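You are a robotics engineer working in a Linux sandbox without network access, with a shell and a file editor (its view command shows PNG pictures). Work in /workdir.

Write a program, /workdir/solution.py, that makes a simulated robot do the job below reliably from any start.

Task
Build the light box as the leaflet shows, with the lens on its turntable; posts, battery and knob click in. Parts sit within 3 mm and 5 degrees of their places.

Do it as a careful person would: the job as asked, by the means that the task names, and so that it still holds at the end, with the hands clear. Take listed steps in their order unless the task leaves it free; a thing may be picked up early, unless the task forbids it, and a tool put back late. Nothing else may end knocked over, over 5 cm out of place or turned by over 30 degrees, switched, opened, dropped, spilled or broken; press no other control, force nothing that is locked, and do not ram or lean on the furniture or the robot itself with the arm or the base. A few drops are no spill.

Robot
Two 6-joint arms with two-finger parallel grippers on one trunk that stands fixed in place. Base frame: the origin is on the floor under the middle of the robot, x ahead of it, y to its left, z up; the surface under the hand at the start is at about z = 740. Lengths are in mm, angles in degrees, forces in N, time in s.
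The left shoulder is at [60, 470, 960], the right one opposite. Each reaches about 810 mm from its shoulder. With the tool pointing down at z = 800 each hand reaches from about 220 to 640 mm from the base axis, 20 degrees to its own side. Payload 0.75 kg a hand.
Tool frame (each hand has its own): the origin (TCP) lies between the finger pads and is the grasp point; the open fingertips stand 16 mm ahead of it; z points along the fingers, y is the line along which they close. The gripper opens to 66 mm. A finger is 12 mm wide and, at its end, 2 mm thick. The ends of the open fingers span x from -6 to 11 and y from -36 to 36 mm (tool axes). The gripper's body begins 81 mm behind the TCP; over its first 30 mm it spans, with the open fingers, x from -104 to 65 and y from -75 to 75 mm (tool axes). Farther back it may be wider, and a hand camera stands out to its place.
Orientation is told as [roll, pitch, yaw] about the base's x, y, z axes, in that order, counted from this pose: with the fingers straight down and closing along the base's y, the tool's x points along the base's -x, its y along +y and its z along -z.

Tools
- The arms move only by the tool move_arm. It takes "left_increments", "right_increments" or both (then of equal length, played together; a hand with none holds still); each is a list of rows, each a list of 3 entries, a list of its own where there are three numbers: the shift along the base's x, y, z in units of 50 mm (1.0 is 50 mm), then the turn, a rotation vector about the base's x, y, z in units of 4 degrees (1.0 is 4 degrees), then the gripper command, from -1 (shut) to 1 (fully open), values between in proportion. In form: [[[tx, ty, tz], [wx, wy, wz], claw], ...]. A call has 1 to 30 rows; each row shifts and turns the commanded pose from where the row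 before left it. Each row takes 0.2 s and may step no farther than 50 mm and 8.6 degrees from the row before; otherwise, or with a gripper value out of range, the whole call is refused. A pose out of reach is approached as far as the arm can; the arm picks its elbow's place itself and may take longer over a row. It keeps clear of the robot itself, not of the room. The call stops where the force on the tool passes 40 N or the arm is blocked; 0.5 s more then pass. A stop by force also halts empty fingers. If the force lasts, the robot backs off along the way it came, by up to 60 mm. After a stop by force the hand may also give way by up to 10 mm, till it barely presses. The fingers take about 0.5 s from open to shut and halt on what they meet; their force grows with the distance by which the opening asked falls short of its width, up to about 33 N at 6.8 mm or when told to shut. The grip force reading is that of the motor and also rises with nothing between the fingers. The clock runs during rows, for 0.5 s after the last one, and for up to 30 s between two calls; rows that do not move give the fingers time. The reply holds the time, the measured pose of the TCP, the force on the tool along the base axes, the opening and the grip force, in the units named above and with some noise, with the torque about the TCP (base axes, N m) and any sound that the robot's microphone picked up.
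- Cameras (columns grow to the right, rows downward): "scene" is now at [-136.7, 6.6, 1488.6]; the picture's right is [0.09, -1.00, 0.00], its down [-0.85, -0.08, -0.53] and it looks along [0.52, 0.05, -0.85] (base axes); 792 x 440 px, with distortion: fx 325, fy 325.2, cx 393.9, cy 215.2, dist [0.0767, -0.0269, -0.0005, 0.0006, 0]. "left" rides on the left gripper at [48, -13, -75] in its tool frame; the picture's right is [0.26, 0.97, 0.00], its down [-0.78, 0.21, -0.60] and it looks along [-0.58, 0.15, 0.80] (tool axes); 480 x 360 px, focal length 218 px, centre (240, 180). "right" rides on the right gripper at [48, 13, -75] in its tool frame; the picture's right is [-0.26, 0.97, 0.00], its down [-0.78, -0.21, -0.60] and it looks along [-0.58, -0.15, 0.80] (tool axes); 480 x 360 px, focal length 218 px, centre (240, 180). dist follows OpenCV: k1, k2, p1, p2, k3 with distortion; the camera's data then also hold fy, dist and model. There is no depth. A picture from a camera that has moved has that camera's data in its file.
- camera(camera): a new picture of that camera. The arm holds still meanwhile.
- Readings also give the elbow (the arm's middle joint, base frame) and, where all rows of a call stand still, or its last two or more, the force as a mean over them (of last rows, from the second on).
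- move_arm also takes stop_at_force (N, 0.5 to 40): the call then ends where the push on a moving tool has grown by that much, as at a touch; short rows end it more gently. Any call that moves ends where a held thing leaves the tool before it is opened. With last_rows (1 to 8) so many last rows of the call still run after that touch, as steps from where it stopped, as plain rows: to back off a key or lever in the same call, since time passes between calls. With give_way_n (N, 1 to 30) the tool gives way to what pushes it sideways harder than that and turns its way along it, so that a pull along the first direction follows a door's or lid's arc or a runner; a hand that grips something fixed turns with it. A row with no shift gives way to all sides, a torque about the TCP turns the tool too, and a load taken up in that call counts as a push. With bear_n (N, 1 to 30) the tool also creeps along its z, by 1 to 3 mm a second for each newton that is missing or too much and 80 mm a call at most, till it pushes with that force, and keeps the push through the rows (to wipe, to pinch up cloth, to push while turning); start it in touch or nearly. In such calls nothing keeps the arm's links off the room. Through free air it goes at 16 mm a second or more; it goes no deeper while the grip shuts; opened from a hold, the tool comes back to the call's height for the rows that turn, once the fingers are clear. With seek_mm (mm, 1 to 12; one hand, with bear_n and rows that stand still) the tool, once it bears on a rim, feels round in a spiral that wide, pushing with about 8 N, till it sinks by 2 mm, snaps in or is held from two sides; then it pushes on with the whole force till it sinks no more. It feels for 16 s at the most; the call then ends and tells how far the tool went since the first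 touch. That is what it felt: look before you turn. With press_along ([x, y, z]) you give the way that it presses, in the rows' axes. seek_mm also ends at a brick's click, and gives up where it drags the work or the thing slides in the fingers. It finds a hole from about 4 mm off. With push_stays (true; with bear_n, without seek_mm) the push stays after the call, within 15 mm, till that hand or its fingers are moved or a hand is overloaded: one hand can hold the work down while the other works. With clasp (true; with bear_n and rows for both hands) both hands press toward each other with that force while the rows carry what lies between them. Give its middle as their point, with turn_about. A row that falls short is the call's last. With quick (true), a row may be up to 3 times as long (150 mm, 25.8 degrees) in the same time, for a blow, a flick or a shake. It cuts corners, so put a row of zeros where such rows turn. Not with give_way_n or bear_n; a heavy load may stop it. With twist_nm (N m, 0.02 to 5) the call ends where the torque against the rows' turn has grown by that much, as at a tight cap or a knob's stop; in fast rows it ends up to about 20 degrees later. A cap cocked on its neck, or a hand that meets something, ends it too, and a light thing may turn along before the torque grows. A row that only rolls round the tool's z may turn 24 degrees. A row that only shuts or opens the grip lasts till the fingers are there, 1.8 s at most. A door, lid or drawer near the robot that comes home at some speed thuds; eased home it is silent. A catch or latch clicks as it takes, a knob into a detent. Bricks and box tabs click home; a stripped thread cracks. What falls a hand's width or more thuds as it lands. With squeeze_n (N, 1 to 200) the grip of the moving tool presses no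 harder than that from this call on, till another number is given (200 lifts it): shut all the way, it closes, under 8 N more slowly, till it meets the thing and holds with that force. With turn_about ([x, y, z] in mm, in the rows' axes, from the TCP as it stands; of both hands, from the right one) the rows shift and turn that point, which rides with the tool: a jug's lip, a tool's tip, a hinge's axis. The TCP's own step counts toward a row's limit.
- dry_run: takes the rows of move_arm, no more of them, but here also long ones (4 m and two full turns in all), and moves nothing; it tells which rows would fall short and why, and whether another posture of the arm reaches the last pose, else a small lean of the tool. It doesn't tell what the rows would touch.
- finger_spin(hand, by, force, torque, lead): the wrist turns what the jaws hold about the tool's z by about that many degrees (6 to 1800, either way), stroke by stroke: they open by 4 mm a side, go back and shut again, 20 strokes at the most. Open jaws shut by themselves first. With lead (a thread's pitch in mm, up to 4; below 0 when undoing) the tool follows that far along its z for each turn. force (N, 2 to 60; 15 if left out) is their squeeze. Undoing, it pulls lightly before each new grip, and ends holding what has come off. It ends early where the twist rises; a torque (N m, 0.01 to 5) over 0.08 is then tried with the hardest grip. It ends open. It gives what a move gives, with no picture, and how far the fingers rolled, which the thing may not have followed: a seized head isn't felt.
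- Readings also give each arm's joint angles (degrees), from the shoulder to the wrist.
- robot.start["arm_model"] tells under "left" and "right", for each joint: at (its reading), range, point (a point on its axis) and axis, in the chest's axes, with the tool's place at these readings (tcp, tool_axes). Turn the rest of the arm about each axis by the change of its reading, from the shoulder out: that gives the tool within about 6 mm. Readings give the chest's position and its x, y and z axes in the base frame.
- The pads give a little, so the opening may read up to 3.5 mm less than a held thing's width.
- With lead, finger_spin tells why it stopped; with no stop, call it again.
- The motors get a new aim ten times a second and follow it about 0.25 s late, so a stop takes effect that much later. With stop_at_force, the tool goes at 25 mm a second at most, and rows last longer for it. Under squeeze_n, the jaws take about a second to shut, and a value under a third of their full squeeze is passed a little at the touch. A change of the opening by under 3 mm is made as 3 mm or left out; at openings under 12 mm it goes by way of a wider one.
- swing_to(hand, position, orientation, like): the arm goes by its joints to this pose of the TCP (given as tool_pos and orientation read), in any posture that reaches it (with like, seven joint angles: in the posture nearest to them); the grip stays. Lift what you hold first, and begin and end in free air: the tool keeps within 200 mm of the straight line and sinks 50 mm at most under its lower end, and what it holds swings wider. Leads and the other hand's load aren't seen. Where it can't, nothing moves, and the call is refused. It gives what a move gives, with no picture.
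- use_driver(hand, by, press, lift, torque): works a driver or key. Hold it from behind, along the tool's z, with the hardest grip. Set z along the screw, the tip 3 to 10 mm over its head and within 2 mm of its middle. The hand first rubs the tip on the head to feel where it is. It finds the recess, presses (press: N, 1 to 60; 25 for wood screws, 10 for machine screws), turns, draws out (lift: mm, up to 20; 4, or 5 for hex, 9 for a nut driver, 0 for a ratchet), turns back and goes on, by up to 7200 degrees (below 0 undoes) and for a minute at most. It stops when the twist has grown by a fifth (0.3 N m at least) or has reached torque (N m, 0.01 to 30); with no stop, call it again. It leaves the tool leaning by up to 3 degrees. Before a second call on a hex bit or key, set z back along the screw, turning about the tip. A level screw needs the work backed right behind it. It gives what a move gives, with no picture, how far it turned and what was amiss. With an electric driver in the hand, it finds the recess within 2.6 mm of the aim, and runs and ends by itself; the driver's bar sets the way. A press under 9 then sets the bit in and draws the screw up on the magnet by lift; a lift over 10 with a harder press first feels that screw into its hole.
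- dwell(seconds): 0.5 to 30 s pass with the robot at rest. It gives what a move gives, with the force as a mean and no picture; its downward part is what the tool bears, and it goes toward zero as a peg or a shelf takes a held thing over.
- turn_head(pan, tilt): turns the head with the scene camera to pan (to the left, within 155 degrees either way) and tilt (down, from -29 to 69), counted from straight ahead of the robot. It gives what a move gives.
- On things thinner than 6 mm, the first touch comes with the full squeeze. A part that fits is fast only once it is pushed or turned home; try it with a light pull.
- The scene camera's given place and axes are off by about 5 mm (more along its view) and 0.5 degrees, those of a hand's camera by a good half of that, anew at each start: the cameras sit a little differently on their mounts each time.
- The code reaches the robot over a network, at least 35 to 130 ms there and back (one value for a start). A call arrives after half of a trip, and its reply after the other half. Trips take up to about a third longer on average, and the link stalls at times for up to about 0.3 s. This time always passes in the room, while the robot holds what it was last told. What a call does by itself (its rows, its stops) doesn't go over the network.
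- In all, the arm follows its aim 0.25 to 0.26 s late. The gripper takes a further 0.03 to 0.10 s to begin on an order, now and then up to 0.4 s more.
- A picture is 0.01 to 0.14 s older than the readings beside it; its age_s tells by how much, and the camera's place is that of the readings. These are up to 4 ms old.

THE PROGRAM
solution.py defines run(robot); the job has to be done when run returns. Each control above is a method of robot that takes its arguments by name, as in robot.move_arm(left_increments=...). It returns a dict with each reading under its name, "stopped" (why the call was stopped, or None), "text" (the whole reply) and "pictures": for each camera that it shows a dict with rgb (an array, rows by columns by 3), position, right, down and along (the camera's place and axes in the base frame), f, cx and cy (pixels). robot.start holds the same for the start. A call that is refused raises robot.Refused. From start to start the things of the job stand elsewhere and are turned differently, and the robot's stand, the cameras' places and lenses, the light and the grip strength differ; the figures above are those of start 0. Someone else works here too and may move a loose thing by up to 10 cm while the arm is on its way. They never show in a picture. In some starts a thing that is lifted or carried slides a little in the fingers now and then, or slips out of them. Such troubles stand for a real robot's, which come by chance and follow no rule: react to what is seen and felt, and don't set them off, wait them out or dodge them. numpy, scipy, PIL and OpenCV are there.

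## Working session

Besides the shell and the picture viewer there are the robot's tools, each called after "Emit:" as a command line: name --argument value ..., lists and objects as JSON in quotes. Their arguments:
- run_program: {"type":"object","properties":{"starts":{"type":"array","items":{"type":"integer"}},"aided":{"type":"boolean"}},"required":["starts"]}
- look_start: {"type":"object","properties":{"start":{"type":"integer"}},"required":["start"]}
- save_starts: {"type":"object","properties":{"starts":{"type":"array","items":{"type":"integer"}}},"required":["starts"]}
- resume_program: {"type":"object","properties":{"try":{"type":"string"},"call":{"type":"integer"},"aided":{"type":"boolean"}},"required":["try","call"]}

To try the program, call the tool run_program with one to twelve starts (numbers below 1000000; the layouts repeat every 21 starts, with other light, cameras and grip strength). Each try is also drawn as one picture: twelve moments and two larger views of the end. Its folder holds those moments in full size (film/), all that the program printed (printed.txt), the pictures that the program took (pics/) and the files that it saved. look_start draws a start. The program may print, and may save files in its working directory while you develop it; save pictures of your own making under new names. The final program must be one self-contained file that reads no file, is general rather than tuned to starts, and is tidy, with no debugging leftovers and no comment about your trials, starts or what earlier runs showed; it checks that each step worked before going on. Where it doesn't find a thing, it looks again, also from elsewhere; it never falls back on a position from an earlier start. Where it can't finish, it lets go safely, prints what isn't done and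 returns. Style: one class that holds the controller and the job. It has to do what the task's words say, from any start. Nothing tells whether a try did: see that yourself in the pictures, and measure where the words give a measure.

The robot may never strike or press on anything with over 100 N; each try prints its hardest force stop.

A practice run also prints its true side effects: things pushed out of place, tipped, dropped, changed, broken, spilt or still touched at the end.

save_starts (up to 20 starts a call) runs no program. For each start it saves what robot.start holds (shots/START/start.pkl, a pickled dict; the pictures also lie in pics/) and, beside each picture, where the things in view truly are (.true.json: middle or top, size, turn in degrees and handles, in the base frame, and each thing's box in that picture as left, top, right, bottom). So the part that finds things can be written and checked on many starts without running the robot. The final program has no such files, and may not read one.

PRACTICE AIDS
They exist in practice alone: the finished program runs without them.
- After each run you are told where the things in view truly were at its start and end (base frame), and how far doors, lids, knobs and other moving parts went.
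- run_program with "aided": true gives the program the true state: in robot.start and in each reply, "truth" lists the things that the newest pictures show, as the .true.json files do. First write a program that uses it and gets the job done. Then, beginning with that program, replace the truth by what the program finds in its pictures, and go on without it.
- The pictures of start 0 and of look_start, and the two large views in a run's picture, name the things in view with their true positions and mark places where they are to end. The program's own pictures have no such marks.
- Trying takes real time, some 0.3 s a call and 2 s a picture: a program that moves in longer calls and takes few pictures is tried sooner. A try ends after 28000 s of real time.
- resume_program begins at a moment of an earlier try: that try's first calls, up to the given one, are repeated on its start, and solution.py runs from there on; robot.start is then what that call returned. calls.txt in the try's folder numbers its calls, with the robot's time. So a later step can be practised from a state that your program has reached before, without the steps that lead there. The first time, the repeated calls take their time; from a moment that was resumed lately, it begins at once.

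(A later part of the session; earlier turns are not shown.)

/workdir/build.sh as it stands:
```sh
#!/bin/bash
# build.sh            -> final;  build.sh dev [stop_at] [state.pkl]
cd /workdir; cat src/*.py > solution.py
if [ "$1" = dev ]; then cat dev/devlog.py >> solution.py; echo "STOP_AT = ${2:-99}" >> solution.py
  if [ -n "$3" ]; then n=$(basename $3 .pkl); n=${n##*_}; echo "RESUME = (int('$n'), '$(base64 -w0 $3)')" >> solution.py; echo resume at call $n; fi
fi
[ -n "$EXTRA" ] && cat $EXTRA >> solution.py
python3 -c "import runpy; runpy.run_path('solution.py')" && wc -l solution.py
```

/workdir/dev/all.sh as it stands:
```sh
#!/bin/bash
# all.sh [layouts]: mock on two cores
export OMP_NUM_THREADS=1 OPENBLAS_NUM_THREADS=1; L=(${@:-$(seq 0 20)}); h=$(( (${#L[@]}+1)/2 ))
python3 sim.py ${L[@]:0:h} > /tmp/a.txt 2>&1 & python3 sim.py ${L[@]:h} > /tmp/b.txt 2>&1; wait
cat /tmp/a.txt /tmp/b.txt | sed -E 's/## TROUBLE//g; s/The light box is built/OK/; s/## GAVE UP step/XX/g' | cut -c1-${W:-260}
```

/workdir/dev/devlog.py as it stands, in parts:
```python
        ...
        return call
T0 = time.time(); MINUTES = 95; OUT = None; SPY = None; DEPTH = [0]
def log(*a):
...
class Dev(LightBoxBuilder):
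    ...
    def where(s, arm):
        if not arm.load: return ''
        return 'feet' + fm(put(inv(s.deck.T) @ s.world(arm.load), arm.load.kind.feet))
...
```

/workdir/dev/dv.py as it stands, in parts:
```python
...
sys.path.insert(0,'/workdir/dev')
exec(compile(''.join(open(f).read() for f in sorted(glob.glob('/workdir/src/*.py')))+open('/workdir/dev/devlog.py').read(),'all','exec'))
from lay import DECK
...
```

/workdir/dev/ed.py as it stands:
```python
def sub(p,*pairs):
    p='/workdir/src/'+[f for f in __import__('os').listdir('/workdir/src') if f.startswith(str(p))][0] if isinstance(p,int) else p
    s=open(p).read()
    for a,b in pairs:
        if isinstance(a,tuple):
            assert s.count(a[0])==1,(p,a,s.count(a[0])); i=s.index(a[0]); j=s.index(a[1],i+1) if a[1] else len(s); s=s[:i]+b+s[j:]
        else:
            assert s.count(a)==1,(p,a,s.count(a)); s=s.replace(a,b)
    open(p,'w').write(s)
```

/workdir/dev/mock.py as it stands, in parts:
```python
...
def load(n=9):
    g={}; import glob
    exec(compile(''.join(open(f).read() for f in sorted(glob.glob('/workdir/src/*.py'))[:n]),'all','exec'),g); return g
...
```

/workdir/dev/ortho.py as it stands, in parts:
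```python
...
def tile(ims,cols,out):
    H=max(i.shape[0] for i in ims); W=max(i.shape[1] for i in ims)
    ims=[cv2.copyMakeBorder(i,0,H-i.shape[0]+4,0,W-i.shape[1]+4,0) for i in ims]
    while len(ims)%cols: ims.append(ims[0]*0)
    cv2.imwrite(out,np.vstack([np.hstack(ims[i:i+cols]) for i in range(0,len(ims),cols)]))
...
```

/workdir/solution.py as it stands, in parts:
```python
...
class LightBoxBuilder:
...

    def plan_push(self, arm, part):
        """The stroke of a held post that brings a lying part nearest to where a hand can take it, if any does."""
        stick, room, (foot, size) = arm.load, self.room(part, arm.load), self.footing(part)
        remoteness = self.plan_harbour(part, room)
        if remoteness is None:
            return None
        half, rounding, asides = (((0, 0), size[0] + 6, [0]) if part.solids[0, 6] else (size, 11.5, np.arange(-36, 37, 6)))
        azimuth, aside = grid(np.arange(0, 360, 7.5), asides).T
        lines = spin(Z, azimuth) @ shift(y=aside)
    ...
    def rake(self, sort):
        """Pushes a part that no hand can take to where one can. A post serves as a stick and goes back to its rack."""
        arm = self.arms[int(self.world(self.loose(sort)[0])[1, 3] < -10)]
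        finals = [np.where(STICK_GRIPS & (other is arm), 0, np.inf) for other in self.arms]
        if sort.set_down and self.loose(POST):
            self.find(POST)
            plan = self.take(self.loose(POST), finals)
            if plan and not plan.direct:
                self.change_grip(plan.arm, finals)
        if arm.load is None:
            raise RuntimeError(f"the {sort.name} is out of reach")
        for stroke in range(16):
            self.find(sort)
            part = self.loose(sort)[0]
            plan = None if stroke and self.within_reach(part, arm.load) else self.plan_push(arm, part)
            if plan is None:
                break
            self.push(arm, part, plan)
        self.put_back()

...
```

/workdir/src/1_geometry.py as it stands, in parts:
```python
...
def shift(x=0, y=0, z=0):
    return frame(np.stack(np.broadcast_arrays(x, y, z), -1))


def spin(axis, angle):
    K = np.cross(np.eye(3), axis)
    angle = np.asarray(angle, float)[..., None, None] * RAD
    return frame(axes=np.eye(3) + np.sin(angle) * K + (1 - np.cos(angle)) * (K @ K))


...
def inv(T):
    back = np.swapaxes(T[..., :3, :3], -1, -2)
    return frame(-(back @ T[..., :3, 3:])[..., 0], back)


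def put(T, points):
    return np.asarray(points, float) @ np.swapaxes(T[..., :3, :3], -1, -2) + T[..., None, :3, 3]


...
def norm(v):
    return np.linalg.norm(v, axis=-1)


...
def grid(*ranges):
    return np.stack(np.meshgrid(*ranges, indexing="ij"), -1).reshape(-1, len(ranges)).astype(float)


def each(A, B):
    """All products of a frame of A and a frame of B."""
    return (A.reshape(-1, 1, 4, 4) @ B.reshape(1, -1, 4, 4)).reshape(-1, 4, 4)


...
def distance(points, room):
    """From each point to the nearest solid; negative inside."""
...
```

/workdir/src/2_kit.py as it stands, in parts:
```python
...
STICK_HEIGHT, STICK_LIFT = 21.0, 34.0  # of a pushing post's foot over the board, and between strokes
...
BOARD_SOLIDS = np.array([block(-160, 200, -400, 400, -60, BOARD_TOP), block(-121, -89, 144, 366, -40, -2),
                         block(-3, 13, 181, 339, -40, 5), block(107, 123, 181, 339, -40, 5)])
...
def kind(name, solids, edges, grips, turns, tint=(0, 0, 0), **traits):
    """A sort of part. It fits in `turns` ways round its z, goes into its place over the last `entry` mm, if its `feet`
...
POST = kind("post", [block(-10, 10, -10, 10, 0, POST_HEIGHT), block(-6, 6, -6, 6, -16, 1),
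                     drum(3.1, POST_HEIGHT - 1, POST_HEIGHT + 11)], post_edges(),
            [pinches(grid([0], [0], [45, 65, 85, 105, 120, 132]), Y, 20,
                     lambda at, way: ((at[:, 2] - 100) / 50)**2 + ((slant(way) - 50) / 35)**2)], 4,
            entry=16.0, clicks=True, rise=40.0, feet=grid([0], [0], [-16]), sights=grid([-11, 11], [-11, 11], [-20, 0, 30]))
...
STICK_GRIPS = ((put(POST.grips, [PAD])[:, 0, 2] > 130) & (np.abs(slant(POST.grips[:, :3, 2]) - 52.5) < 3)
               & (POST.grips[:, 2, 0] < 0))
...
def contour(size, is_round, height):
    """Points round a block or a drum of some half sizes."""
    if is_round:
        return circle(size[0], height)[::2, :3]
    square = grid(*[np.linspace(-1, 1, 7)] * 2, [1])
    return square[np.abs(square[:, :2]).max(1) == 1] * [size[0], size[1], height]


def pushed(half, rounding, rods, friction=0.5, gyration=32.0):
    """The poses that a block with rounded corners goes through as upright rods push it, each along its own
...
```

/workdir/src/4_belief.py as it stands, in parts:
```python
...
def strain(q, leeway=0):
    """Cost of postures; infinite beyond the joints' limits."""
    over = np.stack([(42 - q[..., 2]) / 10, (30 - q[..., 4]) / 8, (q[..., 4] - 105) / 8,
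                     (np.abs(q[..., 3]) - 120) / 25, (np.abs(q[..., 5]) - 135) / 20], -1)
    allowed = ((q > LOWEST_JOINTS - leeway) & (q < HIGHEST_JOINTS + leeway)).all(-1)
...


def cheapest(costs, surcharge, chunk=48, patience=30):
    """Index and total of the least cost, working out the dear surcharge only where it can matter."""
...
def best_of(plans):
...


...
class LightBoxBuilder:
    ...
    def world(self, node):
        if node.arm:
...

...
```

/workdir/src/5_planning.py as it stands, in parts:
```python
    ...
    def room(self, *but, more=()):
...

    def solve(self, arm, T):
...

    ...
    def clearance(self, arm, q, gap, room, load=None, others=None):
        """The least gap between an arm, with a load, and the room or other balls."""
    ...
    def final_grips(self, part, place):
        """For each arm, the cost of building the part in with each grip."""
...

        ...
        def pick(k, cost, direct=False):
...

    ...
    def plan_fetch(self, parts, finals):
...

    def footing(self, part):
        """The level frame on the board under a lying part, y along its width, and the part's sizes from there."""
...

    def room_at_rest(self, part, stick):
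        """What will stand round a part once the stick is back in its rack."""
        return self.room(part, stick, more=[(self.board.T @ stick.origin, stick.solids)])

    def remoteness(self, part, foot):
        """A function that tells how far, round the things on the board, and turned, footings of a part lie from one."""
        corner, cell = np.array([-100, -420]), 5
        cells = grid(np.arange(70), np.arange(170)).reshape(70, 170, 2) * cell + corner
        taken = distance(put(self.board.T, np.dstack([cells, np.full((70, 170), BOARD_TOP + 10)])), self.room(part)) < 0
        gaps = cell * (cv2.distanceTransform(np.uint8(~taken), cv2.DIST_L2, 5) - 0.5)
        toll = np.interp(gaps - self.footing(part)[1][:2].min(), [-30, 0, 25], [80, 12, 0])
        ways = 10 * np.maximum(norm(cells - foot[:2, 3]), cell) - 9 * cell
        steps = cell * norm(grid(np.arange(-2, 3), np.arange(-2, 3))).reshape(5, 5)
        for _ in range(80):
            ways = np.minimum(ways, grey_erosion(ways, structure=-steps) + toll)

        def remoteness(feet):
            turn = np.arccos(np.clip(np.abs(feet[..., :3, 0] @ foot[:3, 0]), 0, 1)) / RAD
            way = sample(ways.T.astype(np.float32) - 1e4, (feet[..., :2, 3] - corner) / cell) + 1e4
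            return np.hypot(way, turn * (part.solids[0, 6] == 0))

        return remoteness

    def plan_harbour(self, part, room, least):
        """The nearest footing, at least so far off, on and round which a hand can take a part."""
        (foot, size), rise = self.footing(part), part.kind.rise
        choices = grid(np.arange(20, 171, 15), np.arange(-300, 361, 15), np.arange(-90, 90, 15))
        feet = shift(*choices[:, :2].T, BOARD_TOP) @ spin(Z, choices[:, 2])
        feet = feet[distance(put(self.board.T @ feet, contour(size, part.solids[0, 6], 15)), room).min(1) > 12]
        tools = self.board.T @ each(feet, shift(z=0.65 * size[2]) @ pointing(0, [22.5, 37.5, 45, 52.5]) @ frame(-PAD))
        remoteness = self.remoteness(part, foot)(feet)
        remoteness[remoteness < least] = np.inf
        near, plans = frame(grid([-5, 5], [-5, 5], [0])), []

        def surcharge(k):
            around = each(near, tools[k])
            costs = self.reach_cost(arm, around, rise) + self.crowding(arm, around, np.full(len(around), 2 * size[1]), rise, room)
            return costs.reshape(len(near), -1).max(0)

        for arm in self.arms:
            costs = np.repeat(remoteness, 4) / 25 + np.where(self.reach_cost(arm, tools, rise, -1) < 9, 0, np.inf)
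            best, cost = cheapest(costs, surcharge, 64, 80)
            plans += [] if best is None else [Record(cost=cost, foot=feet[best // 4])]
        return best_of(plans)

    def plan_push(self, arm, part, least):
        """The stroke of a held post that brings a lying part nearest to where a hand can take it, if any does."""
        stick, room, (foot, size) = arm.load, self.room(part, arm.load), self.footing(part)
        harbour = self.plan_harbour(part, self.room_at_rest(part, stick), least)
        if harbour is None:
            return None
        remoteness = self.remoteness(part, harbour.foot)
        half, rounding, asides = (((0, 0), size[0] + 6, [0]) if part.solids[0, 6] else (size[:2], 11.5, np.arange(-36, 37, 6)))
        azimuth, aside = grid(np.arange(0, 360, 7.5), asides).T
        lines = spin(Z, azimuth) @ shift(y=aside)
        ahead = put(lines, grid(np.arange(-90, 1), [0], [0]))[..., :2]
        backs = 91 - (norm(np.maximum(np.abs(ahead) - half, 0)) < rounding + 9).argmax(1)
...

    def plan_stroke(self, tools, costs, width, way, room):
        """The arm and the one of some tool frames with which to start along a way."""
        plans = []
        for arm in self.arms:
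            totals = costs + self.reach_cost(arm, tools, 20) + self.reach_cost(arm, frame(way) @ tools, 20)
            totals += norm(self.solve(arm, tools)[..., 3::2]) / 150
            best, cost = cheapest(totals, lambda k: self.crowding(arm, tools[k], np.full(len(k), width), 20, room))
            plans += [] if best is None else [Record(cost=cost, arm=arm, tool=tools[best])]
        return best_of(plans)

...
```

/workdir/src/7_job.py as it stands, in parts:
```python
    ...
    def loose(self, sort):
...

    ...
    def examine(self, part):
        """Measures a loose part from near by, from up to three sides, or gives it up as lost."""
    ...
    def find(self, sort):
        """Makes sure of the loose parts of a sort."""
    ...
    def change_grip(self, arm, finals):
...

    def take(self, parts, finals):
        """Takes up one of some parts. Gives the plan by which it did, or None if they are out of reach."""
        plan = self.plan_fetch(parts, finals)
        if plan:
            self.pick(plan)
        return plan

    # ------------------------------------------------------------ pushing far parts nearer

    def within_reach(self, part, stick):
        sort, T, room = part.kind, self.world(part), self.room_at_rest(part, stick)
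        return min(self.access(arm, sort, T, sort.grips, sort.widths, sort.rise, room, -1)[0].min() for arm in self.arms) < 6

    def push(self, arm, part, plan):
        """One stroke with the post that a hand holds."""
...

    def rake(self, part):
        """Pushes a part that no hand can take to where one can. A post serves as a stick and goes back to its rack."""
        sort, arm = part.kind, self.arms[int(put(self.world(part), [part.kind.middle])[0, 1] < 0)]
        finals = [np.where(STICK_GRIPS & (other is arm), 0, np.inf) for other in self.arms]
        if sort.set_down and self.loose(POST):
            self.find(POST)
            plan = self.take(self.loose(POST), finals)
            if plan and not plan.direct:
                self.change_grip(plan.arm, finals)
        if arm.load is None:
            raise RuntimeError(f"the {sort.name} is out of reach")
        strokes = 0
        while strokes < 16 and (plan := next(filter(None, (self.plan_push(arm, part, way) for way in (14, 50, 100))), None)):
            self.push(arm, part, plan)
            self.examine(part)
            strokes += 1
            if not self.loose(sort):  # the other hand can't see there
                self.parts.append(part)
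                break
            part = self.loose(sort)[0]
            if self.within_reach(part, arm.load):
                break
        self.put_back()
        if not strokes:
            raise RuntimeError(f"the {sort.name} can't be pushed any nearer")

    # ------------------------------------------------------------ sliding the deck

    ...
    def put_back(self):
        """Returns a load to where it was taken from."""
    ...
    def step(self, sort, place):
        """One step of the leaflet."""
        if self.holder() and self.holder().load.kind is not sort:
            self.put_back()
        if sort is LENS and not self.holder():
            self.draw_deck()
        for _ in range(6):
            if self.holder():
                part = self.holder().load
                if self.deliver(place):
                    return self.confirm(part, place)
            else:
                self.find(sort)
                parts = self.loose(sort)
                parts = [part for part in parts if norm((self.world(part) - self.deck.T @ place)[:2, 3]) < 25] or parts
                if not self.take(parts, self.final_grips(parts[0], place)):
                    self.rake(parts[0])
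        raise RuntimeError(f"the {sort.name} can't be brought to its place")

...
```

```bash
cd /workdir/dev; python3 - <<'E'
from ed import sub
sub(5,
(("    def room_at_rest(self, part, stick):","    def remoteness("),
'''    def room_at_rest(self, part):
        """What will stand round a part once the hands have put back their loads."""
        loads = [arm.load for arm in self.arms if arm.load]
        return self.room(part, *loads, more=[(self.board.T @ load.origin, load.solids) for load in loads])

'''),
("def plan_harbour(self, part, room, least):","def plan_harbour(self, part, least):"),
("        (foot, size), rise = self.footing(part), part.kind.rise\n","        (foot, size), rise, room = self.footing(part), part.kind.rise, self.room_at_rest(part)\n"),
(("    def plan_push(self, arm, part, least):","    def plan_stroke("),
'''    def strokes(self, part):
        """Straight strokes of a stick at a lying part: for each step the stick's frame, the part's footing,
        and a penalty for what the part has brushed against so far."""
        (foot, size), is_round = self.footing(part), part.solids[0, 6]
        half, rounding, asides = ((0, 0), size[0] + 6, [0]) if is_round else (size[:2], 11.5, np.arange(-36, 37, 6))
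        azimuth, aside = grid(np.arange(0, 360, 7.5), asides).T
        lines = spin(Z, azimuth) @ shift(y=aside)
        ahead = put(lines, grid(np.arange(-90, 1), [0], [0]))[..., :2]
        backs = 91 - (norm(np.maximum(np.abs(ahead) - half, 0)) < rounding + 9).argmax(1)
        rods = (lines @ shift(-backs))[backs < 91, None] @ shift(np.arange(0, 100, 3))
        feet = foot @ pushed(half, rounding, rods[..., 0, 3] + 1j * rods[..., 1, 3])
        gaps = distance(put(self.board.T @ feet, contour(size, is_round, 6)), self.room_at_rest(part)).min(-1)
        gaps = np.minimum(gaps, (BOARD_SOLIDS[0, 3:5] - np.abs(feet[..., :2, 3] - BOARD_SOLIDS[0, :2])).min(-1) - 14)
        brushes = np.maximum(np.minimum(gaps[:, :1], 5) - np.minimum.accumulate(gaps, 1), 0)
        return self.board.T @ foot @ rods @ shift(z=STICK_HEIGHT), feet, brushes**(3 if is_round else 2) / 3

    def plan_stick(self, arm, starts, ends, costs, room):
        """The one of some strokes that an arm can best make with a post."""
        stick = arm.load or Record(T=inv(POST.grips[STICK_GRIPS][0]), kind=POST)
        poses = np.array([shift(z=STICK_LIFT) @ starts, starts, (starts + ends) / 2, ends, shift(z=STICK_LIFT) @ ends])
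        q = self.solve(arm, poses @ inv(stick.T))

        def crowded(k):
            gap = self.clearance(arm, q[:, k], 20, room, stick).min(0)
            return np.where(gap > 1, 5 / np.abs(gap), np.inf)

        best, cost = cheapest(costs + strain(q).max(0), crowded, 96, 60)
        return None if best is None else Record(cost=cost, arm=arm, which=best)

    def plan_push(self, arms, part):
        """The arm and the stroke that bring a lying part nearest to where a hand can take it. A round part is pushed
        with a flat side of the post."""
        (sticks, feet, brushes), foot = self.strokes(part), self.footing(part)[0]
        turns = POST.turns if part.solids[0, 6] else spin(Z, np.arange(0, 360, 22.5))
        for least in (14, 50, 100):
            harbour = self.plan_harbour(part, least)
            if harbour is None:
                break
            remoteness = self.remoteness(part, harbour.foot)
            gains = remoteness(foot) - remoteness(feet) - brushes
            best = (gains - 0.25 * np.arange(gains.shape[1])).argmax(1)
            lines, stops = np.tile(np.arange(len(best)), 2), np.r_[best, (best + 3) // 2]
            starts, ends = each(sticks[lines, 0], turns), each(sticks[lines, stops + 1], turns)
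            costs = np.repeat(np.where(gains > 5, -gains / 5, np.inf)[lines, stops], len(turns))
            if plan := best_of(self.plan_stick(arm, starts, ends, costs, self.room(part, arm.load)) for arm in arms):
                plan.start, plan.end = inv(self.world(part)) @ [starts[plan.which], ends[plan.which]]
                plan.outcome = inv(part.T) @ feet[lines, stops][plan.which // len(turns)] @ inv(foot) @ part.T
                return plan
        return None

'''))
sub(7,
("def within_reach(self, part, stick):","def within_reach(self, part):"),("self.room_at_rest(part, stick)","self.room_at_rest(part)"),
(("    def rake(self, part):","    # ------------------------------------------------------------ sliding"),
'''    def take_stick(self, arm):
        finals = [np.where(STICK_GRIPS & (other is arm), 0, np.inf) for other in self.arms]
        self.find(POST)
        plan = self.take(self.loose(POST), finals)
        if plan is None:
            raise RuntimeError(f"the {arm.name} hand can't get a post to push with")
        if not plan.direct:
            self.change_grip(plan.arm, finals)

    def rake(self, part):
        """Pushes a part that no hand can take to where one can. A post serves as a stick and goes back to its rack."""
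        sort = part.kind
        plan = self.plan_push(self.arms, part) if sort.set_down and self.loose(POST) else None
        if plan is None:
            raise RuntimeError(f"the {sort.name} is out of reach")
        arm = plan.arm
        self.take_stick(arm)
        for _ in range(16):
            plan = self.plan_push([arm], part)
            if plan is None:
                break
            self.push(arm, part, plan)
            self.examine(part)
            if not self.loose(sort):  # the other hand can't see there
                self.parts.append(part)
                break
            part = self.loose(sort)[0]
            if self.within_reach(part):
                break
        self.put_back()

'''))
E
STOP=4 W=200 ./all.sh 0 1 2 4 6 7 8 9 10 13 14 15 16 18 19;  for n in 2 14; do echo L$n; grep "push\|expected" /tmp/sim$n.txt | grep -v TROUBLE | grep -v Trouble | cut -c12-140 | paste - - | sed 's/  */ /g; s/> push//; s/\t//'; done
```

```text
0 t313 calls136 pics54 cpu18 |0 1r |1 0r |2 2r |3 R 1*l 8S 4r  MEASURED battery [0.0 3.5 0.0
1 t376 calls163 pics65 cpu18 |0 1l |1~~ 0r |2 R 1**l 8S 2r |3 8S 4r  MEASURED battery [0.0 3.5 0.0
2 t497 calls214 pics82 cpu31 |0 1r |1~~ 0r |2 R 1**l R 0**r 3r |3 R 1*l 8S 3r  MEASURED battery [0.0 3.5 0.0
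4 t397 calls170 pics64 cpu19 |0 1l |1~~ 1r |2 4l |3 R 5H*Hl 8S 3r  MEASURED battery [0.0 3.5 0.0
6 t426 calls182 pics73 cpu16 |0 1r |1~~ 0r |2 R 0*r 4r |3 R 1***l 9S 3r  MEASURED battery [0.0 3.5 0.0
7 t449 calls199 pics75 cpu16 |0 1r |1~~~ 1r |2 R 1**l R 1*l 8S 2r |3 14S 4r  MEASURED battery [0.0 3.5 0.0
8 t332 calls151 pics61 cpu12 |0 0r |1 0r |2 R 1**l 7S 2r |3 14S 4r  MEASURED battery [0.0 3.5 0.0
9 t432 calls184 pics70 cpu17 |0 1r |1~~ 0r |2 R 1*l 8S 2r |3 R 1**l 5r  MEASURED battery [0.0 3.5 0.0
10 t333 calls147 pics59 cpu15 |0 1r |1~~~ 0r |2 R 1*l 8S 2r |3 3r  MEASURED battery [0.0 3.5 0.0
13 t393 calls168 pics66 cpu18 |0 1r |1~~ 0r |2 R 1**l 6r |3 R 1*l 5r  MEASURED battery [0.0 3.5 0.0
14 t444 calls190 pics76 cpu23 |0 1r |1~~~ 0r |2 R 1****l 5r |3 R 1**l 3r  MEASURED battery [0.0 3.5 0.0
15 t340 calls149 pics61 cpu17 |0 1r |1~~ 0r |2 R 1**l 4r |3 13S 4r  MEASURED battery [0.0 3.5 0.0
16 t420 calls186 pics74 cpu18 |0 1r |1~~~ 0r |2 R 1***l 4r |3 R 3*r 8S 3r  MEASURED battery [0.0 3.5 0.0
18 t399 calls167 pics66 cpu15 |0 1r |1 0r |2 R 1*l 3r |3 R 1**l 8S 4r  MEASURED battery [0.0 3.5 0.0
19 t442 calls187 pics71 cpu15 |0 2r |1~~~ 0r |2 R 1*l 8S 2r |3 R 0**r 3r  MEASURED battery [0.0 3.5 0.0
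L2
  left knob at [155 113 -72] stick [170 134] [114 53] expected [104 39 -72]
  left knob at [101 46 -80] stick [110 71] [96 32] expected [90 16 -80]
  right knob at [89 17 -85] stick [86 44] [92 -15] expected [93 -32 -85]
  right knob at [91 -32 -75] stick [88 -5] [91 -32] expected [94 -49 -75]
  left battery at [154 17 -18] stick [151 69] [114 26] expected [146 -5 19]
L14
  left knob at [83 137 -22] stick [83 163] [84 64] expected [84 47 -22]
  left knob at [76 49 -30] stick [63 73] [90 26] expected [98 11 -30]
  left knob at [96 7 -21] stick [112 28] [85 -9] expected [75 -22 -21]
  left knob at [75 -22 -16] stick [56 -3] [77 -24] expected [89 -37 -16]
  left battery at [150 105 -7] stick [163 153] [126 61] expected [125 21 10]
  left battery at [113 18 9] stick [137 71] [79 -9] expected [98 -44 27]
```

```bash
cd /workdir/dev; python3 - <<'E'
from ed import sub
sub(5,
("def plan_push(self, arms, part):","def plan_push(self, arm, part):"),
('"""The arm and the stroke that bring a lying part nearest to where a hand can take it. A round part is pushed\n        with a flat side of the post."""',
 '"""The stroke that brings a lying part nearest to where a hand can take it. A round part is pushed\n        with a flat side of the post."""'),
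("if plan := best_of(self.plan_stick(arm, starts, ends, costs, self.room(part, arm.load)) for arm in arms):","if plan := self.plan_stick(arm, starts, ends, costs, self.room(part, arm.load)):"),
("Record(cost=cost, arm=arm, which=best)","Record(cost=cost, which=best)"),
("    def plan_stroke(",'''    def plan_rake(self, arm, part):
        """How to get a post into a hand as a stick, if that hand can push a part nearer with it."""
        finals = [np.where(STICK_GRIPS & (other is arm), 0, np.inf) for other in self.arms]
        stroke = self.plan_push(arm, part)
        fetch = stroke and self.plan_fetch(self.loose(POST), finals)
        return fetch and Record(cost=stroke.cost + 2 * fetch.cost, arm=arm, fetch=fetch, finals=finals)

    def plan_stroke('''))
sub(7,
(("    def take_stick(self, arm):","    def rake("),""),
(("""        plan = self.plan_push(self.arms, part) if""","""        for _ in range(16):"""),
'''        self.find(POST)
        plan = best_of(self.plan_rake(arm, part) for arm in self.arms)
        if plan is None:
            raise RuntimeError(f"the {sort.name} is out of reach")
        arm = plan.arm
        self.pick(plan.fetch)
        if not plan.fetch.direct:
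            self.change_grip(plan.fetch.arm, plan.finals)
'''),
("self.plan_push([arm], part)","self.plan_push(arm, part)"),
(("    def take(self, parts, finals):","    # ------------------------------------------------------------ pushing"),""),
("""                if not self.take(parts, self.final_grips(parts[0], place)):
                    self.rake(parts[0])
""","""                if plan := self.plan_fetch(parts, self.final_grips(parts[0], place)):
                    self.pick(plan)
                elif sort.set_down:
                    self.rake(parts[0])
                else:
                    break
"""))
sub('/workdir/dev/devlog.py',("MINUTES = 95","MINUTES = 105"))
E
STOP=4 W=200 ./all.sh 2 4 16 19; cd ..; ./build.sh dev; cp -r src /tmp/src_017
```

```text
2 t496 calls213 pics82 cpu30 |0 1r |1~~ 0r |2 R 1**l R 0**r 3r |3 R 0*r 8S 3r  MEASURED battery [0.0 3.5 0.0
4 t330 calls143 pics58 cpu12 |0 1l |1~~ 1r |2 4l |3 R 1*l 9S 3r  MEASURED battery [0.0 3.5 0.0
16 t420 calls186 pics74 cpu20 |0 1r |1~~~ 0r |2 R 1***l 4r |3 R 3*r 8S 3r  MEASURED battery [0.0 3.5 0.0
19 t442 calls187 pics71 cpu18 |0 2r |1~~~ 0r |2 R 1*l 8S 2r |3 R 0**r 3r  MEASURED battery [0.0 3.5 0.0
2242 solution.py
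```

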